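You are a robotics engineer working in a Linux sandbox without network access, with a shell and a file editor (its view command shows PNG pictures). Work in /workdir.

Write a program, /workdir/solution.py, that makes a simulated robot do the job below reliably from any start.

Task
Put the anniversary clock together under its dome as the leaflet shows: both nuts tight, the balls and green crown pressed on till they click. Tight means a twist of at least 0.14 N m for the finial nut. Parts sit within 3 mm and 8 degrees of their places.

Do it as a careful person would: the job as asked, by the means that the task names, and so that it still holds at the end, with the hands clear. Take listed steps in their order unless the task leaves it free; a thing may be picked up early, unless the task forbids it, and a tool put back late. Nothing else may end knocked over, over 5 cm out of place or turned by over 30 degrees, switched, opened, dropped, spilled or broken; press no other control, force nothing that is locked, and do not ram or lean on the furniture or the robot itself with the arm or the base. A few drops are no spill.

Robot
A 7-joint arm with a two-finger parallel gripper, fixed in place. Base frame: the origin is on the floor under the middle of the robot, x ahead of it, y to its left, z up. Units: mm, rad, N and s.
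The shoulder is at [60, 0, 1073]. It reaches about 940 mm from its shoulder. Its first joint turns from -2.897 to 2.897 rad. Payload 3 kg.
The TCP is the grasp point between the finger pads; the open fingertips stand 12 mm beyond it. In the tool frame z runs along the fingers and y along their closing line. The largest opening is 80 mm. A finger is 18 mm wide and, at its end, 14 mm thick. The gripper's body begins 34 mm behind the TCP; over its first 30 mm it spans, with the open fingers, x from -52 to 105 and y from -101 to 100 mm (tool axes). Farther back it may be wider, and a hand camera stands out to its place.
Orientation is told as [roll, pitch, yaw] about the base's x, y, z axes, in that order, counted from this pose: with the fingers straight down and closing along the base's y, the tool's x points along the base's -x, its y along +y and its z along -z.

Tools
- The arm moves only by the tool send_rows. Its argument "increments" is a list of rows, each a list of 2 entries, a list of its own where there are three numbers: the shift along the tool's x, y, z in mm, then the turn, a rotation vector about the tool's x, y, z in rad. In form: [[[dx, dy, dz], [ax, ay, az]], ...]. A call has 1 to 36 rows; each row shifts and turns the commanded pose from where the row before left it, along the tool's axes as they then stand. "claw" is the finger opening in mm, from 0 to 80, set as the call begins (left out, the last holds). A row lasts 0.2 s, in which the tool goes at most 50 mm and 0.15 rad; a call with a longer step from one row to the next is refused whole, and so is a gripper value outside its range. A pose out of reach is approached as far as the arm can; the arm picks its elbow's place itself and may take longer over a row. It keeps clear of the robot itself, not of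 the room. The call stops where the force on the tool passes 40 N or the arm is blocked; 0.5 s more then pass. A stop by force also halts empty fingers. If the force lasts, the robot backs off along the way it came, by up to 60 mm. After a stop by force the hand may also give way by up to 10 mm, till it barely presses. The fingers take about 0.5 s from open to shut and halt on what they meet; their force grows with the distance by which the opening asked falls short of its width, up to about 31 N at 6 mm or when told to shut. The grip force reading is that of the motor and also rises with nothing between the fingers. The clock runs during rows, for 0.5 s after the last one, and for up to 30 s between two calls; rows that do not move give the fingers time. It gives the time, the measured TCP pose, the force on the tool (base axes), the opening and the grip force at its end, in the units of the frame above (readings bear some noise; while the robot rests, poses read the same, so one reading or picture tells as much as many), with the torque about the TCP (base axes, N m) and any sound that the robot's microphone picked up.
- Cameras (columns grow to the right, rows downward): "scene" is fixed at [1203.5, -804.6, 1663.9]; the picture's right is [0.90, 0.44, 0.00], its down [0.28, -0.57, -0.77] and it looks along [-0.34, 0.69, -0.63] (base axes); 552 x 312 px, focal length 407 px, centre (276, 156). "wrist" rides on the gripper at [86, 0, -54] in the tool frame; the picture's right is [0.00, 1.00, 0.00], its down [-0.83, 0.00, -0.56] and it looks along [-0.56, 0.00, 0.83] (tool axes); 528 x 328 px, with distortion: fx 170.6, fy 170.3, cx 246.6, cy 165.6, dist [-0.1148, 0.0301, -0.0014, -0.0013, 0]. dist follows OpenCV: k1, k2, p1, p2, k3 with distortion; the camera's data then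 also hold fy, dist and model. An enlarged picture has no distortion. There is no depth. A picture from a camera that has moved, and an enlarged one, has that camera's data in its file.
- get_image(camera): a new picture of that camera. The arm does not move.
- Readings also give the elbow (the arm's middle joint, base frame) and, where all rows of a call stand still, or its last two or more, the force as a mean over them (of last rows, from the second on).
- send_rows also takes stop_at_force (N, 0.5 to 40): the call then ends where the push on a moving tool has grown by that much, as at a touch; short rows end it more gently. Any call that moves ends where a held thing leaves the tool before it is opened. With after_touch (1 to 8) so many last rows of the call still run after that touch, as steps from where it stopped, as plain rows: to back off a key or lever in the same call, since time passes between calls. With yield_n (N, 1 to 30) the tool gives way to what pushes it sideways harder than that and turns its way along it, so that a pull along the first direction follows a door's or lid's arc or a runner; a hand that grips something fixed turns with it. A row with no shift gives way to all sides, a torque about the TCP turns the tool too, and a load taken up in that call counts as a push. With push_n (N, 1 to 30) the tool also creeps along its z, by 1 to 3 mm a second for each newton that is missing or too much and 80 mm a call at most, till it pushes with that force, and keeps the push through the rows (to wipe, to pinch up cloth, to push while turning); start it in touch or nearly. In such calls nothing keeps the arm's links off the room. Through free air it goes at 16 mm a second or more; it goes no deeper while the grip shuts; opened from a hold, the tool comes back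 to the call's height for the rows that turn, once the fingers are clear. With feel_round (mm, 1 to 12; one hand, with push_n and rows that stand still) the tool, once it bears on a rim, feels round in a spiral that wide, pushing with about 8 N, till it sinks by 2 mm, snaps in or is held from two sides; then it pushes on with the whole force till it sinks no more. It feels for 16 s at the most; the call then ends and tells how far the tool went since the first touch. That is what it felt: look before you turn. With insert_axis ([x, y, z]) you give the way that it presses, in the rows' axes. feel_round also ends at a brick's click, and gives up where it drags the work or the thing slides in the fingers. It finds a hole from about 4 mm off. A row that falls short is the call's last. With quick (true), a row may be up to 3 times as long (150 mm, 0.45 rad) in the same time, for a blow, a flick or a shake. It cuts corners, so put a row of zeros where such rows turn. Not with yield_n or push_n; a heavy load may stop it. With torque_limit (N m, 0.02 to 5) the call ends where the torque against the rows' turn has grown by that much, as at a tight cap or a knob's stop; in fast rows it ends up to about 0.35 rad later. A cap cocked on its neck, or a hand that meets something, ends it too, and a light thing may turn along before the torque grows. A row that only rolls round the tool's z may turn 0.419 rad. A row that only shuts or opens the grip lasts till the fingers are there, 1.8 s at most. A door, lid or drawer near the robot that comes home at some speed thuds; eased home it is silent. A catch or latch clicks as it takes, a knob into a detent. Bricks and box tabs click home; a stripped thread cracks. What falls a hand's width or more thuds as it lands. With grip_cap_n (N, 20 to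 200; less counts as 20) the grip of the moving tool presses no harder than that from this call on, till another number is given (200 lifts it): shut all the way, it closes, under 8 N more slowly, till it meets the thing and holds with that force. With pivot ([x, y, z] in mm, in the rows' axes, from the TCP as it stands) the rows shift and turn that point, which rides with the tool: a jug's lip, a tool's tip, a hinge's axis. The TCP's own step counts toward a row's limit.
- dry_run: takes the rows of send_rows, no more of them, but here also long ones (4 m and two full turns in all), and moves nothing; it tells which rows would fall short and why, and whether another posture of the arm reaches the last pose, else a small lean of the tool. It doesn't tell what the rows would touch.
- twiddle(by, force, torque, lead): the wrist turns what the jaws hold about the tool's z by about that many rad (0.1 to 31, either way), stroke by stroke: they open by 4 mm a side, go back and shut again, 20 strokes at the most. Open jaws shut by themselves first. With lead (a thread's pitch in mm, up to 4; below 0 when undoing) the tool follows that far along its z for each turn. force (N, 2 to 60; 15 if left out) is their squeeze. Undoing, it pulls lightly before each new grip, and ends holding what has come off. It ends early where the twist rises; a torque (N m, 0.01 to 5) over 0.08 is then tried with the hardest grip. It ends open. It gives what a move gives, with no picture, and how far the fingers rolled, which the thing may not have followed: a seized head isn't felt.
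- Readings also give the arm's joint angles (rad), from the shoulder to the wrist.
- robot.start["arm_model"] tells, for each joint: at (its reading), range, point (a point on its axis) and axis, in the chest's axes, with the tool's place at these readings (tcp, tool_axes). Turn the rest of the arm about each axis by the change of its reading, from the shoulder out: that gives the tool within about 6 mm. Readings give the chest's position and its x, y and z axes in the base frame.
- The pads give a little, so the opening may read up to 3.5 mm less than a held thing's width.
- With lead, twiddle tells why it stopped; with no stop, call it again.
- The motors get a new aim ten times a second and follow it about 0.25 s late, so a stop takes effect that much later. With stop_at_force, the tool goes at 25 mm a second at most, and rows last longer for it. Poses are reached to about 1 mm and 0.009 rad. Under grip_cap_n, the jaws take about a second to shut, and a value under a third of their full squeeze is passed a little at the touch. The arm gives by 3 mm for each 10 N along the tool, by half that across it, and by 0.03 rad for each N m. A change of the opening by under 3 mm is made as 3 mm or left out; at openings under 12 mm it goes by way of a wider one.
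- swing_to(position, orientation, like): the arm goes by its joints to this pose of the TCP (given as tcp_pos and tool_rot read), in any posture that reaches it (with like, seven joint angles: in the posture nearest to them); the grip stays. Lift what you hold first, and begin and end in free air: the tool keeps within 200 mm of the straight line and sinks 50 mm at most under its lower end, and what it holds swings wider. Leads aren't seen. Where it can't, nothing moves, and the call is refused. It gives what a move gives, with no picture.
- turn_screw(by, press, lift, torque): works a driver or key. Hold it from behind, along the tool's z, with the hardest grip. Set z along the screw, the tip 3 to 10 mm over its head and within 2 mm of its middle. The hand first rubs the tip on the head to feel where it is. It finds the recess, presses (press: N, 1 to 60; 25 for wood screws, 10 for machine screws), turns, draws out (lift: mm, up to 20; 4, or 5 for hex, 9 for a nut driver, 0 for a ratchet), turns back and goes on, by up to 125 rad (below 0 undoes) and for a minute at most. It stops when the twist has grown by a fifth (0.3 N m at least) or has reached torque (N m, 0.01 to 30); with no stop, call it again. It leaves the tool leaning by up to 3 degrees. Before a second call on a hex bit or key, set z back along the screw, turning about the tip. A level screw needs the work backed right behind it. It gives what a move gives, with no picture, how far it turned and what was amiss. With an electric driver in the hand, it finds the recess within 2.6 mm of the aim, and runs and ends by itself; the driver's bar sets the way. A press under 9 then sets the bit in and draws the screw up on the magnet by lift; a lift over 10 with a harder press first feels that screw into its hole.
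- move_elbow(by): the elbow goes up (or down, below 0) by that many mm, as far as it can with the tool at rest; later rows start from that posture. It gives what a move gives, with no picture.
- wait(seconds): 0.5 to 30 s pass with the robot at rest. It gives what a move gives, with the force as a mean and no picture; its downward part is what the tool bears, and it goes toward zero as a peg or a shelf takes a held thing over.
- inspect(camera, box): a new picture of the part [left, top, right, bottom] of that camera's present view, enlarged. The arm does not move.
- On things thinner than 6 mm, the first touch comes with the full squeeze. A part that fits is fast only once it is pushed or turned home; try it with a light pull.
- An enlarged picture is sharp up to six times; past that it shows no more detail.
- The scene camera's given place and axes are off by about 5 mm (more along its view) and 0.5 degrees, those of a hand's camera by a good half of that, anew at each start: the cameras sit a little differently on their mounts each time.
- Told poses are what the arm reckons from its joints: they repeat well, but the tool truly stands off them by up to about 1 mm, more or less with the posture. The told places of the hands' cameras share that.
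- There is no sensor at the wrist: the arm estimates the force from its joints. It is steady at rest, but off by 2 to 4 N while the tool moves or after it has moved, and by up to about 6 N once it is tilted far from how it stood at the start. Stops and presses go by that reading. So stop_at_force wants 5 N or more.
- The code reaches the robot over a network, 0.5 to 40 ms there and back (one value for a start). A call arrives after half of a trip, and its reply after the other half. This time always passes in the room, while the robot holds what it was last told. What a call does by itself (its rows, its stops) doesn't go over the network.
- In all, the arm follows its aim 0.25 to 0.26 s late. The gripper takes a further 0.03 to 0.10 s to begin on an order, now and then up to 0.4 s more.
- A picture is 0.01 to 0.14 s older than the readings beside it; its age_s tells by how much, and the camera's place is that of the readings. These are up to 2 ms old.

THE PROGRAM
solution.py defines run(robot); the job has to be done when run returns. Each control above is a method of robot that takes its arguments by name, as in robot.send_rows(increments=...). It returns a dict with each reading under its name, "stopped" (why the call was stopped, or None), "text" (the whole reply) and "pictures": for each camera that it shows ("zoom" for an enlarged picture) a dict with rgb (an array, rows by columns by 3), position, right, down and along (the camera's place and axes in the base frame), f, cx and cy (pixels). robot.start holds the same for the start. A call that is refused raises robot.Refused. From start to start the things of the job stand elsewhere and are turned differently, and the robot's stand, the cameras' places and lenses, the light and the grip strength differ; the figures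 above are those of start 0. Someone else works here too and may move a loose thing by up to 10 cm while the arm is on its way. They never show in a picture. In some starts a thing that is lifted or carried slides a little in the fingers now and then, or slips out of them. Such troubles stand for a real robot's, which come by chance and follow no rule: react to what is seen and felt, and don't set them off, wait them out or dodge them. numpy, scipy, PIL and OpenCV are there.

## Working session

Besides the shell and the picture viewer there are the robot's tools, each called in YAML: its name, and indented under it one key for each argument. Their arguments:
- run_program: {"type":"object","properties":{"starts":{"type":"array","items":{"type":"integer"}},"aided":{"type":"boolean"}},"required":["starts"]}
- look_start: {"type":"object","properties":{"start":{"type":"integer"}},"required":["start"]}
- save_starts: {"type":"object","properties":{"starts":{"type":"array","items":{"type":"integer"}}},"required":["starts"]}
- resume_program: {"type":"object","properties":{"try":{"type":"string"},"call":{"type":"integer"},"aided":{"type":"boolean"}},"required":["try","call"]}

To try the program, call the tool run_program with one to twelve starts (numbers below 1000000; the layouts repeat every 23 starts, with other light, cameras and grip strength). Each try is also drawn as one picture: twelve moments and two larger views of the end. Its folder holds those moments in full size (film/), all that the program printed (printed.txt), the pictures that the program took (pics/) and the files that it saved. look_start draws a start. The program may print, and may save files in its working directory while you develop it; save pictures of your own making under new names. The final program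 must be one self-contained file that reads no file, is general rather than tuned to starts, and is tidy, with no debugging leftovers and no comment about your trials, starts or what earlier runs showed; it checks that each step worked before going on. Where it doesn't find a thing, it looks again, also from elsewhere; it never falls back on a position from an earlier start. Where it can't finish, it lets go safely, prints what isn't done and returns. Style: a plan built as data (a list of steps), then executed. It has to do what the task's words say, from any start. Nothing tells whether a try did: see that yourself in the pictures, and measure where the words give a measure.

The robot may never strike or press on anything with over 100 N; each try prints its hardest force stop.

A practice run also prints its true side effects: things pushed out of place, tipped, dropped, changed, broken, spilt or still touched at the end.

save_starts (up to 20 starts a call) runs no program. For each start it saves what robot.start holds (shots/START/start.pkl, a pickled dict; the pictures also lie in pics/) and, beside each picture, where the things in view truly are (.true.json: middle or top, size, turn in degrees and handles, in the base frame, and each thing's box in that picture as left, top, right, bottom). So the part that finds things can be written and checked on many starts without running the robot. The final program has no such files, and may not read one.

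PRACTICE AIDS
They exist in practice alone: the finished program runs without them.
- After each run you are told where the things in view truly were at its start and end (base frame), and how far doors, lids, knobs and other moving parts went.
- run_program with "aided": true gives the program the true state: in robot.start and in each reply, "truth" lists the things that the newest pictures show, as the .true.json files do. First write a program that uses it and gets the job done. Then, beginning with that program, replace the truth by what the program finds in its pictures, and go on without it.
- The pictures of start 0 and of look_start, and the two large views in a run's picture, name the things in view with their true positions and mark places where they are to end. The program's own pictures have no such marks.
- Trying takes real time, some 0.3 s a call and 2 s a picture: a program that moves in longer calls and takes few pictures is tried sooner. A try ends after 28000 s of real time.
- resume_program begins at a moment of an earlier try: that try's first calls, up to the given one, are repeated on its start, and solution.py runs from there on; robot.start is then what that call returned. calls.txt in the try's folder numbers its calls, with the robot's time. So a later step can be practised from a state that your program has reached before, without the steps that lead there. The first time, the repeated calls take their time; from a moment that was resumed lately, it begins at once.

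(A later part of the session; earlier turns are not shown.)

```bash
cd /workdir && cat src/j_worker.py
```

```text
# ---------------------------------------------------------------------------
# Handling the parts
# ---------------------------------------------------------------------------

LIGHT_TOUCH, HARDEST_PUSH = 6.0, 32.0
SIDE_GIVE = 0.18
TUMBLES = ((np.radians(66), 0), (np.radians(50), 3))
DEAR = 3.2
NUDGES = [(0, 0, 0), (0, 0, 0), 1.5 * X, -1.5 * X, 1.5 * Y, -1.5 * Y]
NUT_SEAT, NUT_ROLL, NUT_PITCH = 109.6, 12 * np.pi, 1.0
NUT_TWIST, FIRM_SQUEEZE = 0.2, 24.0


@dataclass
class Fitting:
    """How a kind of part goes on. places: in the carrier's frame. travel: the way down its pin or rod.
    catch: how far short of its place it may be let go. finish: the skill that makes it fast.
    snug: whether its pin is worth feeling for. slides: how far it may be left to slide down a rod."""
    kind: Kind
    places: list
    travel: float
    catch: float
    finish: object
    snug: bool = True
    carrier: Kind = BASE
    slides: tuple = (0,)


class Worker:
    def __init__(self, robot):
        self.arm, self.room = Arm(robot), Room()
        self.camera = Camera(robot, self.arm)
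        self.planner = Planner(self.arm, self.camera, self.room)
        self.eyes = Eyes(self.arm, self.camera, self.room, self.planner)
        self.clicks_before = 0

    # ----- taking and letting go -----

    def close_on(self, thing, hold, access):
        """Bring the fingers from the hover pose to a hold, and shut them."""
        arm, goal = self.arm, thing.pose @ hold.pose
        arm.follow([backed(goal, 25)], 20)
        goal = arm.trimmed(goal, backed(goal, 25))
        arm.follow([goal], 4, stop_at_force=TOUCH)
        if np.linalg.norm(arm.pose[:3, 3] - goal[:3, 3]) < 3:
            arm.grip(0)
            if arm.opening > max(hold.width - 6, 1.5) and arm.opening < hold.width + 3:
                return
            arm.grip(access.opening)
        arm.follow([backed(arm.aim, HOVER)], 15)
        raise Trouble(f"the fingers did not get hold of the {thing.kind.name}")

    def approach(self, access):
        """Go to the hover pose of an access, with the fingers ready for it."""
        self.arm.grip(access.opening)
        self.planner.travel(backed(access.pose, HOVER), access.angles)

    def take(self, thing, move):
        arm, room = self.arm, self.room
        self.approach(move.take)
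        self.eyes.measure(thing)
        self.close_on(thing, move.hold, move.take)
        aside = carry(inverse(arm.pose), (thing.pose @ move.hold.pose)[:3, 3])[1]
        room.held, room.grasp = thing, Hold(inverse(thing.pose) @ arm.pose @ frame(Y * aside), move.hold.width)
        thing.built = False
        arm.follow([raised(arm.aim, LIFT)], 12)
        self.check_grip()

    def has_slipped(self):
        """Whether the held thing has left the fingers; it is then noted as lost."""
        thing = self.room.held
        thing.pose = self.arm.pose @ inverse(self.room.grasp.pose)
        if self.arm.opening < max(self.room.grasp.width - 8, 1.5):
            self.room.lose(thing)
        return self.room.held is None

    def check_grip(self):
        name = self.room.held.kind.name
        if self.has_slipped():
            raise Trouble(f"the {name} slipped out of the fingers")

    def lower(self, goal, travel, further=1.0):
        """Lower the held part, slowly where it may meet something. Tells how far above the goal it came to rest."""
        arm, above = self.arm, raised(goal, travel + 4)
        arm.follow([above], 8, stop_at_force=TOUCH)
        aim = arm.trimmed(goal, above, inverse(self.room.grasp.pose)[:3, 3])
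        stages = [(travel + 4, 2, TOUCH), (max(travel - 5, -further), 0.8, LIGHT_TOUCH)]
        stages += [(12, 5, TOUCH)] * (travel > 25) + [(-further, 1.5, TOUCH)] * (travel - 5 > -further)
        for height, stride, force in stages:
            if not arm.reply["stopped"]:
                arm.follow([raised(aim, height)], stride, stop_at_force=force)
        reached = arm.pose[2, 3]
        if reached - arm.aim[2, 3] > 1:
            arm.follow([raised(arm.aim, reached - arm.aim[2, 3])])
        self.check_grip()
        return reached - goal[2, 3]

    def insert(self, fitting, goal, travel):
        """Lower the held part onto its pin or rod, feeling for a snug one. Tells whether it went on."""
        height = self.lower(goal, travel)
        if height >= fitting.catch and fitting.snug:
            self.arm.feel()
            self.check_grip()
            height = self.arm.pose[2, 3] - goal[2, 3]
        return -4 < height < fitting.catch

    def let_go(self, opening):
        self.arm.grip(opening)
        self.room.held = None
        self.arm.follow([backed(self.arm.aim, HOVER)], 12)

    def put_down(self, move):
        """Stand the held thing on the table."""
        thing = self.room.held
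        goal = move.seat.pose @ self.room.grasp.pose
        self.planner.travel(raised(goal, 40), move.put.angles)
        self.check_grip()
        self.lower(goal, 4, 2.0)
        self.let_go(move.put.opening)
        thing.pose, thing.doubt = move.seat.pose, 3.0

    def put_aside(self, thing):
        """Move a loose thing to a free spot from where it is easier to take."""
        rest = min(thing.kind.rests, key=lambda turn: abs(turn[2, 2] - thing.pose[2, 2]))
        move = self.planner.move(thing, self.planner.table_seats(thing, rest), thing.kind.holds + pinches(thing))
        if move is not None:
            self.take(thing, move)
            self.put_down(move)
        return move is not None

    def clear_round(self, part):
        """Move aside the nearest loose part that may keep the hand from this one."""
        others = [other for other in self.eyes.neighbours(part) if other.kind.holds]
        for other in sorted(others, key=lambda other: distance_from(other, [part.middle])[0] - 0.5 * other.kind.shape.high[2]):
            self.eyes.measure(other, 2)
            if self.put_aside(other):
                return

    def empty_hand(self):
        """Put down whatever is in the hand."""
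        thing = self.room.held
        if thing is not None and not self.has_slipped():
            for rest in thing.kind.rests:
                seats = self.planner.table_seats(thing, rest)
                move = self.planner.move(thing, seats, [self.room.grasp])
                if move is not None:
                    return self.put_down(move)
            raise NoWay(f"there is no place to put the {thing.kind.name} down")

    def regain(self):
        """After a trouble: free the hand, and find what is lost."""
        self.empty_hand()
        while self.room.lost:
            self.arm.grip(80)
            self.eyes.find_again(self.room.lost[0])
            self.room.lost.pop(0)

    # ----- building parts in -----

    def free_seats(self, fitting):
        carrier = self.room.all(fitting.carrier)[0]
        taken = [thing.pose[:3, 3] for thing in self.room.all(fitting.kind) if thing.built]
        poses = [carrier.pose @ place for place in fitting.places]
        return [Seat(raised(pose, slide), fitting.travel - slide, slide / 40, slide) for pose in poses
                for slide in fitting.slides if all(gap(pose[:3, 3], point) > 12 for point in taken)]

    def best_move(self, part, seats):
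        """The best move of a part to a seat. One that is the same at both ends is noted with the better end up."""
        poses = [part.pose]
        if part.kind.either_way_up and part.tilt > 1:
            poses.append(part.pose @ frame(2 * part.kind.shape.middle, Y * np.pi))
        best, best_pose = None, part.pose
        for part.pose in poses:
            move = self.planner.move(part, seats, part.kind.holds)
            if move is not None and (best is None or move.cost < best.cost):
                best, best_pose = move, part.pose
        part.pose = best_pose
        return best

    def measured(self, kind):
        """The base or the pendulum with all that is fixed to it, newly measured."""
        group = self.room.group(kind)
        self.eyes.measure(group, 2)
        return group

    def fetch(self, kind, seats):
        """Take a part of this kind in a hold that suits one of the seats."""
        parts = self.room.loose(kind)
        moves = [self.best_move(part, seats) if len(parts) > 1 else None for part in parts]
        part = parts[np.argmin([move.cost if move else np.inf for move in moves])]
        self.eyes.measure(part, 2)
        move = self.best_move(part, seats)
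        if (move is None or move.cost - move.seat.cost > DEAR) and self.put_aside(part):
            self.eyes.measure(part, 2)
            move = self.best_move(part, seats)
        if move is None:
            self.clear_round(part)
            raise NoWay(f"there was no way to bring the {kind.name} to its place")
        self.take(part, move)
        self.eyes.check_held()
        return part, self.planner.move(part, seats, [self.room.grasp]) or move

    def bring(self, fitting):
        """Fetch a part and leave it on its pin or rod."""
        arm, room = self.arm, self.room
        carrier = self.measured(fitting.carrier)
        if fitting.kind is BALL:
            carrier = self.offer_pin(fitting, carrier)
        part, move = self.fetch(fitting.kind, self.free_seats(fitting))
        seat, place = move.seat, inverse(carrier.pose) @ move.seat.pose
        self.planner.travel(raised(seat.pose @ room.grasp.pose, seat.travel + 35), move.put.angles)
        self.clicks_before = arm.clicks
        for nudge in NUDGES[:1 if part.kind is BALL else None]:
            self.check_grip()
            self.eyes.check_held()
            self.eyes.measure(carrier)
            goal = shifted(carrier.pose @ place @ room.grasp.pose, nudge)
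            if self.insert(fitting, goal, seat.travel):
                self.let_go(move.put.opening)
                part.pose, part.built, part.doubt = raised(carrier.pose @ place, -seat.slide), True, 0.0
                return part
            arm.follow([raised(goal, seat.travel + 35)], 8)
        if part.kind is BALL:
            self.right_ball(part)
        raise Trouble(f"the {part.kind.name} did not go on")

    def assemble(self, fitting):
        waiting = [part for part in self.room.all(fitting.kind) if part.built and not part.fast]
        part = waiting[0] if waiting else self.bring(fitting)
        fitting.finish(self, part)
        part.fast = True

    def see_seated(self, part):
        """Check by eye that a part has gone all the way down."""
        height = self.eyes.height_over(part)
        if height > 2.5:
            self.ease_down(part, height)
            raise Trouble(f"the {part.kind.name} stood too high")

    def ease_down(self, part, height):
        """Take hold of a part that hangs on its pin or rod, and feel it further down."""
        seated, part.pose = part.pose, raised(part.pose, height)
        try:
            found = self.planner.reach(part, part.kind.holds)
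            if found is not None:
                hold, access = found
                self.approach(access)
                self.close_on(part, hold, access)
                self.arm.feel()
                self.let_go(access.opening)
        finally:
            part.pose = seated

    def press_home(self, part):
        """Push straight down on a part with the shut fingertips, giving way to side forces, till it clicks."""
        arm = self.arm
        height = self.eyes.height_over(part)
        if arm.clicks > self.clicks_before:
            return
        top = Z * (part.kind.shape.high[2] + max(height, 1.5) + 3)
        found = self.planner.reach(part, holds(top, 0, (0,), (12,)) + holds(top, 0, (0,), (12,), cost=0.3, asides=(-4, 4))
                                   + holds(top, 0, (-6, 6), (12,), cost=3))
        if found is None:
            raise NoWay(f"there is no way to press on the {part.kind.name}")
        goal = part.pose @ found[0].pose
        self.approach(found[1])
        arm.follow([raised(goal, 10)], 15)
        arm.follow([arm.trimmed(goal, raised(goal, 10))], 4, rest=2, stop_at_force=TOUCH)
        idle = arm.force
        for _ in range(30):
            push = arm.force - idle
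            if arm.clicks > self.clicks_before or push[2] > HARDEST_PUSH or arm.reply["stopped"]:
                break
            arm.follow([shifted(arm.aim, [*(SIDE_GIVE * push[:2]), -1.0])], rest=2)
        arm.follow([raised(goal, 4), backed(goal, HOVER)], 10)
        if arm.clicks == self.clicks_before:
            raise Trouble(f"the {part.kind.name} did not click")

    def screw_down(self, nut):
        """Run a nut down its rod from above, and draw it tight."""
        arm, room = self.arm, self.room
        nut.pose = raised(nut.pose, self.eyes.height_over(nut, 8))
        found = self.planner.reach(nut, holds(Z * 6.4, 19, (0,), (7,)))
        if found is None:
            raise NoWay("there is no way to turn the nut")
        hold, access = found
        self.approach(access)
        self.close_on(nut, hold, access)
        rolled, tight = 0.0, False
        while not tight and rolled < NUT_ROLL + 25:
            reply = arm.call("twiddle", by=25 if rolled < 10 else 31, force=15, torque=NUT_TWIST, lead=NUT_PITCH)
            rolled += max(abs(reply["fingers rolled"]), 3)
            tight = "torque" in str(reply["stopped"]) and rolled > NUT_ROLL - 4
        if not tight:
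            arm.call("twiddle", by=1.5, force=FIRM_SQUEEZE, torque=NUT_TWIST, lead=NUT_PITCH)
        arm.grip(access.opening)
        arm.follow([raised(arm.aim, HOVER)], 12)
        nut.pose = raised(nut.pose, room.table + NUT_SEAT - nut.pose[2, 3])
        self.measured(BASE)
        if self.eyes.height_over(nut) > 2.5:
            raise Trouble("the nut did not run down")

    # ----- a ball that does not lie on its flat -----

    def tumble(self, ball, hole):
        """Take a ball and put it down again, turned so as to bring its hole as far down as one hold allows."""
        centre, height = BALL_SHAPE.solids[0].at, Z * BALL_SHAPE.solids[0].radius
        ball.pose = frame((*ball.middle[:2], self.room.table) + height, Z * heading(hole)) @ inverse(centre)
        seats = [Seat(frame(spot + height, Z * yaw) @ frame(turn=Y * min(angle_between(hole, -Z), most)) @ inverse(centre), cost=cost)
                 for most, cost in TUMBLES for spot in self.planner.free_spots(ball) for yaw in np.radians(range(0, 360, 45))]
        move = self.planner.move(ball, seats, holds(Z * 8.3, 19, range(-39, 40, 3), (8,), (0, 180)))
        if move is None:
            return self.put_aside(ball)
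        self.take(ball, move)
        self.put_down(move)
        ball.pose = frame([*ball.middle[:2], self.room.table])

    def right_ball(self, ball):
        """Put the held ball down in the open, and turn it over till its hole shows from no side."""
        self.empty_hand()
        for _ in range(5):
            hole = self.eyes.hole_of(ball)
            if hole is None:
                return
            self.tumble(ball, hole)

    # ----- the pendulum's turn -----

    def pendulum_yaw(self):
        base, pendulum = self.room.all(BASE)[0], self.room.all(PENDULUM)[0]
        return heading((inverse(base.pose) @ pendulum.pose)[:3, 0])

    def turn_pendulum(self, pendulum, angle):
        """Turn the pendulum on its pin by its head, with the hand's width passing between the rods."""
        arm, room, planner = self.arm, self.room, self.planner
        head = room.all(PENDULUM)[0]
        choices = holds(Z * 48, 14.7, (0, -12, 12), (6,), np.degrees(np.array([0, np.pi]) - self.pendulum_yaw() - angle / 2))
        ways = [[turned(head.pose @ hold.pose, Z * share * angle, head.pose[:3, 3]) for share in np.linspace(0, 1, 7)]
                for hold in choices]
        others = planner.obstacles(*pendulum.members)
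        for hold, way, cost in zip(choices, ways, planner.postures(np.array(ways))[1].max(1)):
            hold.cost = cost + 10 * max(3 - min(others.clearance(hand_shape(28), pose) for pose in way), 0)
        found = planner.reach(head, [hold for hold in choices if hold.cost < 20])
        if found is None:
            raise NoWay("there is no way to turn the pendulum")
        hold, access = found
        self.approach(access)
        self.eyes.measure(pendulum)
        self.close_on(head, hold, access)
        start = arm.aim
        arm.follow([turned(start, Z * share * angle, head.pose[:3, 3]) for share in np.linspace(0, 1, 16)[1:]], 25, rest=2)
        room.put(pendulum, turned(pendulum.pose, Z * turn_between(start, arm.aim)[2]))
        self.let_go(access.opening)
        return self.measured(PENDULUM)

    def offer_pin(self, fitting, pendulum):
        """Turn the pendulum till a bare pin stands where the hand gets at it between the rods."""
        def offered(angle):
            seats = [turned(seat.pose, Z * angle, pendulum.pose[:3, 3]) for seat in self.free_seats(fitting)]
            return any(self.planner.reach(Thing(BALL, pose), BALL.holds) for pose in seats)

        for _ in range(3):
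            if offered(0):
                break
            askew = (self.pendulum_yaw() + np.pi / 4) % (np.pi / 2) - np.pi / 4
            pendulum = self.turn_pendulum(pendulum, (np.pi / 2 if offered(np.pi / 2) else -np.pi / 2) - askew)
        return pendulum

    def square_pendulum(self):
        """Leave the pendulum's arms along and across the line of the rods."""
        self.measured(BASE)
        pendulum = self.measured(PENDULUM)
        for _ in range(3):
            askew = (self.pendulum_yaw() + np.pi / 4) % (np.pi / 2) - np.pi / 4
            if abs(askew) < np.radians(3):
                return
            pendulum = self.turn_pendulum(pendulum, -askew)
        raise Trouble("the pendulum stands askew")

    # ----- before and after -----

    def survey(self):
        self.eyes.survey()

    def make_room(self, fittings):
        """Move aside the parts that the growing clock would shut in."""
        room, clock = self.room, []
        for index, fitting in enumerate(fittings):
            gone = [thing for earlier in fittings[:index] for thing in room.loose(earlier.kind)]
            for part in room.loose(fitting.kind):
                if clock and distance_from(room.all(BASE)[0], [part.middle])[0] < 130:
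                    present, room.things = room.things, room.standing(*gone) + clock
                    shut_in = self.planner.reach(part, part.kind.holds, LIFT) is None
                    room.things = present
                    if shut_in:
                        self.eyes.measure(part, 2)
                        self.put_aside(part)
            clock += [Thing(fitting.kind, room.all(BASE)[0].pose @ place) for place in fitting.places]

    def stand_clear(self):
        self.arm.grip(80)
        self.eyes.overlook(self.arm.angles[0], 450)

    def give_up(self):
        """Let go of what is in the hand as safely as can be, and draw back."""
        try:
            self.empty_hand()
            self.stand_clear()
        except Trouble as trouble:
            print(f"could not stand clear: {trouble}")
```

```bash
cd /workdir && cat src/f_room.py src/g_planner.py
```

```text
# ---------------------------------------------------------------------------
# Kinds of things, the ways to hold them, and what is known to stand where
# ---------------------------------------------------------------------------

ROUND = 24
GLIMPSED = 4.0
UPRIGHT, LYING = np.eye(4), frame(turn=Y * np.pi / 2)


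@dataclass(eq=False)
class Hold:
    """A way to hold a part: the tool's pose in the part's frame, and the part's width there."""
    pose: np.ndarray
    width: float
    cost: float = 0.0


def holds(point, width, leans, depths, spins=range(0, 360, 360 // ROUND), cost=0.0, asides=(0,)):
    """Holds across a part's axis. The hand spins about the axis and leans (degrees) about its closing line; the
    gripped point lies one of the depths beyond the TCP (the first is the best) and maybe aside from the pads' middle."""
    return [Hold(frame(point, Z * np.radians(spin)) @ frame(turn=Y * np.radians(lean)) @ frame(turn=HAND_DOWN)
                 @ frame((aside, 0, -depth)), width, cost + 0.05 * abs(depth - depths[0]))
            for spin in spins for lean in leans for depth in depths for aside in asides]


@dataclass(eq=False)
class Kind:
    """turns: in how many equal steps about its axis it fits alike. rests: the turns in which it can lie.
    sections: the heights at which its colour is looked for. berth: the room to leave round it.
    holds: those to build it in with. pinch_at: where else it can be held to move it on the table."""
    name: str
    shape: Shape
    colour: str = "brass"
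    count: int = 1
    turns: int = ROUND
    rests: tuple = (UPRIGHT,)
    either_way_up: bool = False
    sections: tuple = ()
    berth: float = 0.0
    holds: list = field(default_factory=list)
    pinch_at: tuple = ()


BASE = Kind("base", BASE_SHAPE, turns=2, sections=(8,))
PENDULUM = Kind("pendulum", PENDULUM_SHAPE, turns=4, pinch_at=(Z * 48,),
                holds=holds(Z * 48, 14.7, (0, -15, 15, -30, 30, 45), (3.5,)))
BALL = Kind("ball", BALL_SHAPE, "pale", 4, sections=(12,), pinch_at=(Z * 8.3,),
            holds=holds(Z * 8.3, 19, (-10, 10, -17, 17, -25, 25, 35), (5, 7.5))
            + holds(Z * 8.3, 19, (-12, 12, 20), (7,), cost=0.7, asides=(-3.5, 3.5)))
FOOT = Kind("foot", FOOT_SHAPE, count=2, rests=(UPRIGHT, LYING), either_way_up=True, pinch_at=(Z * 7,),
            holds=holds(Z * 6, 21, (0, -15, 15), (7.5, 9.5)) + holds(Z * 7.5, 21, (-30, 30), (9,))
            + holds(Z * 6, 21, (-90, 90, -60, 60), (3.5, 7), cost=0.5))
PILLAR = Kind("pillar", PILLAR_SHAPE, "green", 2, rests=(UPRIGHT, LYING), either_way_up=True,
              pinch_at=(Z * 9, Z * 31, Z * 53), holds=holds(Z * 53, 15.7, (0, -90, 90), (3.5, 6))
              + holds(Z * 53, 15.7, (-15, 15, -30, 30, 45, 60, -60), (3.5, 7.5), cost=0.2))
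PLATFORM = Kind("platform", PLATFORM_SHAPE, turns=2, sections=(3,), pinch_at=((-13, 0, 11), (13, 0, 11)),
                holds=holds(Z * 2, 34, (0, -15, 15), (11, 12.5), (0, 180))
                + holds(Z * 11, 31, (0, -15, 15, -30, 30), (7, 9.5), (90, 270), cost=0.5)
                + holds(Z * 2, 34, (0,), (11, 12.5), (0, 180), cost=0.8, asides=(-28, 28)))
NUT = Kind("nut", NUT_SHAPE, count=2, rests=(UPRIGHT, LYING), pinch_at=(Z * 6.4, Z * 20),
           holds=holds(Z * 6.4, 19, (0, -90, 90), (3.5, 7))
           + holds(Z * 6.4, 19, (-75, 75, -60, 60, 45, -45), (5, 7.5), cost=1.0))
MOVEMENT = Kind("movement", MOVEMENT_SHAPE, "any", turns=1, sections=(6, 30, 55), pinch_at=(Z * 81.7,),
                holds=holds(Z * 54, 32.8, (0, -15, 15, -30, 30), (3.5,), (0, 180))
                + holds(Z * 41, 60, (-28, 28), (6,), (90, 270), cost=0.8))
CROWN = Kind("crown", CROWN_SHAPE, "green", rests=(UPRIGHT, frame(turn=Y * np.radians(97))), pinch_at=(Z * 7, Z * 19),
             holds=holds(Z * 9, 17, (0, -90, 90), (3.5, 5.5, 7))
             + holds(Z * 9, 17, (-75, 75, -60, 60, 45, -45), (5.5, 8), cost=1.0))
DOME = Kind("dome", DOME_SHAPE, "any", sections=(2,), berth=4,
            holds=holds(Z * 230, 23, (0, -15, 15, -30, 30, 45, -45, 60, -60), (3.5,)))
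BOARD = Kind("board", BOARD_SHAPE, "wood", turns=2)
REST = Kind("rest", REST_SHAPE, "any", turns=2, sections=(4,))
LEAFLET = Kind("leaflet", LEAFLET_SHAPE, "pale", turns=1, sections=(4,), berth=3)
COLUMN = Kind("robot's own column", Shape([Lathe([(100, -333), (100, 70)])], step=10.0), berth=10)
PARTS = (BASE, PENDULUM, BALL, FOOT, PILLAR, PLATFORM, NUT, MOVEMENT, CROWN, DOME)


@dataclass(eq=False)
class Thing:
    """doubt: by how far its pose may be off. built: it is on the clock. fast: nothing more is to be done to it.
    members: the things that it stands for, where it is a group."""
    kind: Kind
    pose: np.ndarray
    doubt: float = 0.0
    built: bool = False
    fast: bool = False
    members: tuple = ()

    @property
    def middle(self):
        return carry(self.pose, self.kind.shape.middle)

    @property
    def corners(self):
        return carry(self.pose, np.concatenate(self.kind.shape.hulls))

    @property
    def looks(self):
        return LOOSE_BALL_SHAPE if self.kind is BALL and not self.built else self.kind.shape

    @property
    def tilt(self):
        return angle_between(self.pose[:3, 2], Z)


def beyond(corners, points):
    """How far the points lie outside the outline round some corners, as seen from above."""
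    outline = cv2.convexHull(np.float32(corners[:, :2]))
    return -np.array([cv2.pointPolygonTest(outline, (float(x), float(y)), True) for x, y, _ in points])


def distance_from(thing, points):
    return beyond(thing.corners, points)


def pinches(thing):
    """Holds from any side on a thing as it lies, closing about square on its surface."""
    skin, found = carry(thing.pose, thing.kind.shape.skin), []
    for rank, point in enumerate(carry(thing.pose, np.reshape(thing.kind.pinch_at, (-1, 3)))):
        for yaw, pitch, depth in grid(np.radians(range(0, 360, 15)), np.radians([0, -15, 15, -30, 30, 40]), (5, 8)):
            tool = hand_at(point, yaw, pitch) @ frame(-Z * depth)
            x, y, z = carry(inverse(tool), skin).T
            across = y[(np.abs(x) < 9) & (z < 12) & (z > -5)]
            askew = abs(np.sin(2 * angle_between(tool[:3, 1], thing.pose[:3, 2])))
            if askew < 0.6:
                found.append(Hold(inverse(thing.pose) @ tool @ frame(Y * (across.min() + across.max()) / 2), np.ptp(across),
                                  1 + 2 * askew + 2 * abs(tool[:3, 1] @ thing.pose[:3, 2]) + 0.3 * rank + 0.05 * depth))
    return found


class Room:
    """The things on the table, and the one in the hand with the hold on it. bare_points: where the table was seen.
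    lost: what is to be searched for. mistaken: what was glimpsed from afar, and was not there at a closer look."""

    def __init__(self):
        self.table = 740.0
        self.things, self.lost, self.mistaken = [], [], []
        self.bare_points = np.zeros((0, 3))
        self.held, self.grasp = None, None

    def all(self, kind):
        return [thing for thing in self.things if thing.kind is kind]

    def loose(self, kind):
        return [thing for thing in self.all(kind) if not thing.built]

    def built(self):
        return [thing for thing in self.things if thing.built]

    def missing(self, kinds):
        return [kind for kind in kinds if len(self.all(kind)) < kind.count]

    def standing(self, *without):
        return [thing for thing in self.things if thing is not self.held and thing not in without]

    def group(self, kind):
        """As one thing: the pendulum with its balls, or the base with all that is fixed to it."""
        root = self.all(kind)[0]
        members = [thing for thing in self.built()
                   if (thing.kind in (PENDULUM, BALL)) == (kind is PENDULUM) and thing.kind is not DOME]
        pieces = [(thing.kind.shape, inverse(root.pose) @ thing.pose) for thing in members]
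        shape = Shape([solid for shape, pose in pieces for solid in placed(shape.solids, pose)],
                      [mark for shape, pose in pieces for mark in placed(shape.marks, pose)], kind.shape.step)
        return Thing(replace(kind, shape=shape), root.pose, built=True, members=tuple(members))

    def put(self, thing, pose):
        """Note a new pose. A group takes its members along, and the base all that is built on it."""
        change = pose @ inverse(thing.pose)
        riders = self.built() if any(member.kind is BASE for member in thing.members) else thing.members
        for rider in riders:
            rider.pose = change @ rider.pose
        thing.pose = pose

    def lose(self, thing):
        """Note that a thing is not where it was thought to be."""
        self.lost.append(thing)
        if thing.doubt >= GLIMPSED:
            self.mistaken.append(thing)
        if thing in self.things:
            self.things.remove(thing)
        if thing is self.held:
            self.held = None


class Obstacles:
    """Things and the table, as something to keep clear of."""

    FAR = 25.0

    def __init__(self, things, table, berth=lambda thing: thing.kind.berth + thing.doubt):
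        self.table = table
        self.things = [(thing.middle, thing.kind.shape.radius, carry(thing.pose, thing.kind.shape.skin), berth(thing))
                       for thing in things]

    def clearance(self, shape, pose):
        """The least gap between the shape at this pose and the things."""
        middle, least = carry(pose, shape.middle), self.FAR
        for centre, radius, skin, berth in self.things:
            if np.linalg.norm(centre - middle) < shape.radius + radius + berth + self.FAR:
                least = min(least, shape.outside(pose, skin, least + berth).min() - berth)
        return least

    def headroom(self, shape, poses):
        """The gap between the shape and the table at each pose, less an allowance for errors in its turn."""
        corners = np.concatenate(shape.hulls)
        heights = poses[..., 2, :3] @ corners.T + poses[..., 2, 3:] - 0.025 * np.linalg.norm(corners, axis=1)
        return heights.min(-1) - self.table

    def link_clearance(self, links):
        """The least gap between the forearm, given as points, and the table or the things."""
        least = links[..., 2].min() - self.table
        for centre, radius, skin, berth in self.things:
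            near = links[np.linalg.norm(links - centre, axis=-1) < radius + LINK_RADIUS + berth + self.FAR]
            if len(near):
                least = min(least, cdist(near, skin[::4]).min() - berth)
        return least - LINK_RADIUS


# ---------------------------------------------------------------------------
# Planning: holds, viewpoints and routes
# ---------------------------------------------------------------------------

HOVER, LIFT, WAY_GAP, CRUISE = 70.0, 50.0, 18.0, 100.0
TOUCH = 8.0


@dataclass(eq=False)
class Seat:
    """Where a part is to be let go, from how high it has to come straight down, and how far it then slides by itself."""
    pose: np.ndarray
    travel: float = 0.0
    cost: float = 0.0
    slide: float = 0.0


@dataclass(eq=False)
class Access:
    """How the hand gets at a part: its pose and opening, and the arm's posture."""
    pose: np.ndarray
    angles: np.ndarray
    opening: float
    cost: float


@dataclass(eq=False)
class Move:
    hold: Hold
    seat: Seat
    take: Access
    put: Access
    cost: float


class Planner:
    def __init__(self, arm, camera, room):
        self.arm, self.joints, self.camera, self.room = arm, arm.joints, camera, room

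    def obstacles(self, *without):
        column = Thing(COLUMN, frame(self.joints.shoulder))
        return Obstacles(self.room.standing(*without) + [column], self.room.table)

    def postures(self, poses):
        """For each tool pose the joint angles, and a cost that is infinite where it can't be reached."""
        flat = np.reshape(poses, (-1, 4, 4))
        _, first, back = np.unique(np.round(flat.reshape(-1, 16), 2) + 0.0, axis=0, return_index=True, return_inverse=True)
        flat = flat[first]
        angles, costs = np.zeros((len(flat), 7)), np.full(len(flat), np.inf)
        above = (Obstacles([], self.room.table).headroom(hand_shape(30), flat) > -0.5) & (flat[:, 2, 2] < 0.2)
        if above.any():
            angles[above], reached = self.joints.solve(flat[above])
            slack = np.minimum(angles - self.joints.low, self.joints.high - angles)[above]
            cost = (0.4 * np.arccos(np.clip(-flat[above, 2, 2], -1, 1)) + 12 * (np.maximum(0.35 - slack, 0) ** 2).sum(1)
                    + np.abs(angles[above]) @ (0, 0, 0.5, 0, 0.15, 0, 0) + np.maximum(0.3 - angles[above, 5], 0))
            costs[above] = np.where(reached, cost, np.inf)
        return angles[back.ravel()].reshape(*np.shape(poses)[:-2], 7), costs[back.ravel()].reshape(np.shape(poses)[:-2])

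    def access(self, pose, angles, width, others, part, rise):
        """Check the ways along the fingers and straight up from a hold on a part; None where they are blocked."""
        along = [backed(pose, by) for by in (0, 15, 35, HOVER)]
        above = [raised(pose, by) for by in np.linspace(0, rise, 2 + int(rise / 30))[1:]]
        part = Obstacles([part], self.room.table, lambda _: -6)
        best = None
        for spare in (7.0, 3.5) if width else (0.0,):
            opening = min(round(width + 2 * spare), 80)
            least = 10.0 if others.headroom(hand_shape(opening), pose) > -0.5 else 0
            for obstacles, path in ((others, along + above), (part, along)):
                for step in path:
                    floor = 0.8 if obstacles is others else 7
                    room = obstacles.clearance(hand_shape(opening), step) if least > 0 else 0
                    least = min(least, room) if room > floor else 0
            cost = 0.25 * max(4 - least, 0) ** 2 + 0.03 * (10 - least) + 0.2 * (spare == 3.5)
            if least > 0 and (best is None or cost < best.cost):
                best = Access(pose, angles, opening, cost)
            if least >= 4:
                break
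        if best is not None:
            ends, reached = self.joints.solve([along[-1], above[-1]], angles)
            if (reached.all() and np.abs(ends - angles).max() < 1.0
                    and others.link_clearance(self.joints.links(np.r_[ends, [angles]])) > 0):
                return best
        return None

    def reach(self, thing, choices, rise=10.0):
        """The best of some holds on a thing that stays where it is, with its access; None where there is none."""
        poses = thing.pose @ np.reshape([hold.pose for hold in choices], (-1, 4, 4))
        angles, costs = self.postures(poses)
        costs = costs + [hold.cost for hold in choices] + 0.02 * np.abs(angles - self.arm.angles).sum(1)
        others, best, least = self.obstacles(thing), None, np.inf
        for index in np.argsort(costs):
            if costs[index] >= least:
                break
            access = self.access(poses[index], angles[index], choices[index].width, others, thing, rise)
            if access and costs[index] + access.cost < least:
                best, least = (choices[index], access), costs[index] + access.cost
        return best

    def move(self, thing, seats, choices):
        """The best way to bring a thing to one of the seats in one of the holds; None where there is none."""
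        in_hand, kind = thing is self.room.held, thing.kind
        others = self.obstacles(thing)
        grips = np.array([hold.pose for hold in choices])
        take_angles, take_costs = (np.array([self.arm.angles]), np.zeros(1)) if in_hand else self.postures(thing.pose @ grips)
        usable = np.flatnonzero(np.isfinite(take_costs))
        goals = [replace(seat, pose=seat.pose @ frame(turn=Z * 2 * np.pi * k / kind.turns))
                 for seat in seats for k in range(kind.turns if seat.pose[2, 2] > 0.9 else 1)]
        if not len(usable) or not goals:
            return None
        puts = np.array([goal.pose for goal in goals])[:, None] @ grips[usable]
        put_angles, costs = self.postures(puts)
        costs = (costs + (take_costs + [hold.cost for hold in choices])[usable] + [[goal.cost] for goal in goals]
                 + 0.04 * np.abs(put_angles - take_angles[usable]).sum(-1))
        known = {}

        def checked(pose, angles, width, place, rise):
            key = (np.round(pose, 1) + 0.0).tobytes()
            if key not in known:
                known[key] = self.access(pose, angles, width, others, Thing(kind, place), rise)
            return known[key]

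        best = None
        for row, column in zip(*np.unravel_index(np.argsort(costs, axis=None), costs.shape)):
            if costs[row, column] >= (best.cost if best else np.inf):
                break
            goal, index = goals[row], usable[column]
            hold = choices[index]
            take = (Access(self.arm.pose, self.arm.angles, hold.width, 0.0) if in_hand
                    else checked(thing.pose @ hold.pose, take_angles[index], hold.width, thing.pose, LIFT))
            put = take and checked(puts[row, column], put_angles[row, column], hold.width, goal.pose, goal.travel + LIFT)
            if put and (best is None or costs[row, column] + take.cost + put.cost < best.cost):
                best = Move(hold, goal, take, put, costs[row, column] + take.cost + put.cost)
        return best

    def free_spots(self, thing, count=3):
        """Points of the table, well apart and well inside its edge, with room round them and in easy reach."""
        shoulder = self.joints.shoulder
        points = flat_grid(850, 25) + (*shoulder[:2], self.room.table)
        points = points[np.abs(np.arctan2(points[:, 1], points[:, 0] - shoulder[0])) < 2.0]
        points = points[beyond(self.room.bare_points, points) < -50]
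        room = np.min([distance_from(other, points) for other in self.room.standing(thing)], axis=0)
        room -= np.linalg.norm((thing.corners - thing.middle)[:, :2], axis=1).max()
        merit = np.minimum(room, 110) - 0.3 * np.abs(np.linalg.norm((points - shoulder)[:, :2], axis=1) - 520)
        merit[(room < 25) | (distance_from(thing, points) < 30) & (thing is not self.room.held)] = -np.inf
        chosen = []
        while len(chosen) < count and np.isfinite(merit).any():
            chosen.append(points[np.argmax(merit)])
            merit[np.linalg.norm(points - chosen[-1], axis=1) < 80] = -np.inf
        return chosen

    def table_seats(self, thing, rest):
        """Seats at any heading on free spots of the table, for the thing in one of its resting turns.
        A lying thing keeps the side down that is down now, or else the one away from the hand."""
        down = -thing.pose[2, :3] if thing is not self.room.held else self.room.grasp.pose[:3, 2]
        turn = rest if rest is UPRIGHT else rest @ frame(turn=-Z * heading(down))
        yaws = [0] if rest is UPRIGHT and thing.kind.turns == ROUND else np.radians(range(0, 360, 30))
        return [Seat(shifted(resting(thing.kind.shape, frame(turn=Z * yaw) @ turn), spot), 0.0, 0.1 * rank)
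                for rank, spot in enumerate(self.free_spots(thing)) for yaw in yaws]

    def bodies(self):
        """The shapes that move with the tool, with their poses in its frame."""
        hand = [(hand_shape(round(self.arm.opening)), np.eye(4))]
        return hand + ([(self.room.held.kind.shape, inverse(self.room.grasp.pose))] if self.room.held else [])

    def room_at(self, obstacles, poses, allowances=0.0, enough=-np.inf):
        """The least gap, plus each pose's allowance, round the hand and what it holds. It stops under enough."""
        poses = np.reshape(poses, (-1, 4, 4))
        allowances = np.broadcast_to(allowances, len(poses))
        least = min((obstacles.headroom(shape, poses @ place) + allowances).min() for shape, place in self.bodies())
        for (pose, allowance), (shape, place) in itertools.product(zip(poses, allowances), self.bodies()):
            if least >= enough:
                least = min(least, obstacles.clearance(shape, pose @ place) + allowance)
        return least

    def viewpoints(self, thing, distance, pitches=(0.0, -0.3, 0.3), row=-0.1):
        """Tool poses, with their postures, that show the thing, each from another direction than those before.
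        row tells how far down the picture it is to appear, in focal lengths."""
        target, mount = thing.middle, self.camera.mount
        outward = heading(target - self.joints.shoulder)
        poses = np.array([hand_at((0, 0, 0), outward + yaw, pitch)
                          for yaw in np.radians(range(0, 360, 30)) for pitch in pitches for _ in range(3)])
        ranges = distance + np.resize([0, 50, 120], len(poses))
        sights = poses[:, :3, :3] @ mount[:3, :3] @ unit([0, row, 1])
        poses[:, :3, 3] = target - sights * ranges[:, None] - poses[:, :3, :3] @ mount[:3, 3]
        angles, costs = self.postures(poses)
        costs = (0.3 * costs + (ranges - distance) / 100 + 0.05 * np.abs(angles - self.arm.angles).sum(1)
                 + np.tile(np.repeat(0.15 * np.arange(len(pitches)), 3), 12))
        dots = thing.corners[::max(1, len(thing.corners) // 20)]
        obstacles, checked = self.obstacles(), set()
        while np.isfinite(costs).any():
            index = int(np.argmin(costs))
            if index in checked:
                yield poses[index], angles[index]
                costs = costs + 6 * np.maximum(sights @ sights[index] - 0.45, 0) ** 2
                costs[index] = np.inf
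            elif (self.room_at(obstacles, poses[index], 0, WAY_GAP) < WAY_GAP
                  or obstacles.link_clearance(self.joints.links(angles[index])) < 0):
                costs[index] = np.inf
            else:
                eye = (poses[index] @ mount)[:3, 3]
                costs[index] += 3 * np.any([other.kind.shape.hides(other.pose, dots, eye) for other
                                            in self.room.standing(thing, *thing.members)] or [[0]], axis=0).mean()
                costs[index] += 0.02 * (WAY_GAP - min(self.room_at(self.round_dome(), poses[index]), WAY_GAP))
                checked.add(index)

    def round_dome(self):
        """The loose dome with a wide berth, since it is tall and may have been moved."""
        return Obstacles([dome for dome in self.room.loose(DOME) if dome is not self.room.held], 0.0, lambda _: 70)

    def is_clear(self, obstacles, poses, share):
        """Whether a way keeps that share of the wanted gap. Near its ends it may be as tight as it is at them."""
        wanted = np.full(len(poses), WAY_GAP)
        for end in (poses[0], poses[-1]):
            away = np.linalg.norm((poses - end)[:, :3] * (80, 80, 80, 1) * [[1], [1], [0.3]], axis=(1, 2))
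            wanted = np.minimum(wanted, self.room_at(obstacles, end) + 0.15 * away)
        return self.room_at(obstacles, poses, 1 - np.minimum(share * wanted, wanted), 0) > 0

    def ways(self, goal, angles):
        """Ever higher ways to the goal (up, across and down), each as the postures at its corners and its tool poses."""
        ends, obstacles, shoulder = (self.arm.pose, goal), self.obstacles(), self.joints.shoulder
        lowest = min(end[2, 3] for end in ends)
        if gap(goal[:3, 3], self.arm.pose[:3, 3]) > 100:
            lowest = max(lowest, *(end[2, 3] + CRUISE - obstacles.headroom(shape, end @ place)
                                   for end in ends for shape, place in self.bodies()))
        for rise, inward in itertools.product((0, 40, 90, 150, 220, 300, 380), (0, 0.6)):
            vias = [shifted(end, Z * max(lowest + rise - end[2, 3], 0) - level(heading(end[:3, 3] - shoulder))
                            * inward * (gap(end[:3, 3], shoulder) - 550)) for end in ends]
            postures, reached = self.joints.solve(vias, [self.arm.angles, angles])
            corners = [self.arm.angles, *postures, angles]
            way = np.concatenate([[self.arm.angles]] + [joint_line(*pair) for pair in zip(corners, corners[1:])])
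            if reached.all() and obstacles.link_clearance(self.joints.links(way[::3])) > -10:
                yield corners, self.joints.forward(way)[0]

    def route(self, goal, angles):
        """The corners of the lowest way that is well clear, or else of one that will do; None where there is none."""
        obstacles, dome, tight = self.obstacles(), self.round_dome(), []
        for corners, poses in self.ways(goal, angles):
            if self.is_clear(obstacles, poses, 0.85) and self.is_clear(dome, poses[::3], 0.1):
                return corners
            tight.append((corners, poses))
        return next((corners for share in (0.85, 0.5) for corners, poses in tight if self.is_clear(obstacles, poses, share)), None)

    def draw_back(self):
        """Take the hand straight out of a tight place, along the freest of a few lines. Tells whether it did."""
        here, obstacles = self.arm.pose, self.obstacles()
        inward = -level(heading(here[:3, 3] - self.joints.shoulder))
        lines = [between(here, shifted(here, 100 * unit(way)), 10)
                 for way in (Z, -here[:3, 2], Z - here[:3, 2], Z + inward, 2 * Z + inward)]
        lines = [line for line in lines if self.joints.solve(line[-1], self.arm.angles)[1].all()]
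        rooms = [min(self.room_at(obstacles, line), 5) for line in lines]
        if not lines or max(rooms) < min(self.room_at(obstacles, here), 3) - 1.5:
            return False
        return self.arm.follow(lines[np.argmax(rooms)][-1:], 5, stop_at_force=TOUCH)

    def travel(self, goal, near=None):
        """Bring the tool to a pose in free air, in a posture near the given one."""
        (angles,), (reached,) = self.joints.solve(goal, near)
        if not reached:
            raise NoWay("the place is out of the arm's reach")
        corners = self.route(goal, angles)
        if corners is None and self.arm.pose[2, 3] < self.room.table + 300 and self.draw_back():
            corners = self.route(goal, angles)
        if corners is None:
            raise NoWay("there is no clear way for the arm")
        stops = [stop for start, end in zip(corners, corners[1:]) if np.linalg.norm((end - start) * LEVERS) > 8
                 for stop in joint_line(start, end, 650)][:-1] + corners[-1:]
        for pose, posture in zip([*self.joints.forward(stops)[0][:-1], goal], stops):
            if not self.arm.swing(pose, posture):
                raise Trouble(f"the arm was stopped on its way ({self.arm.reply['stopped']})")
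```

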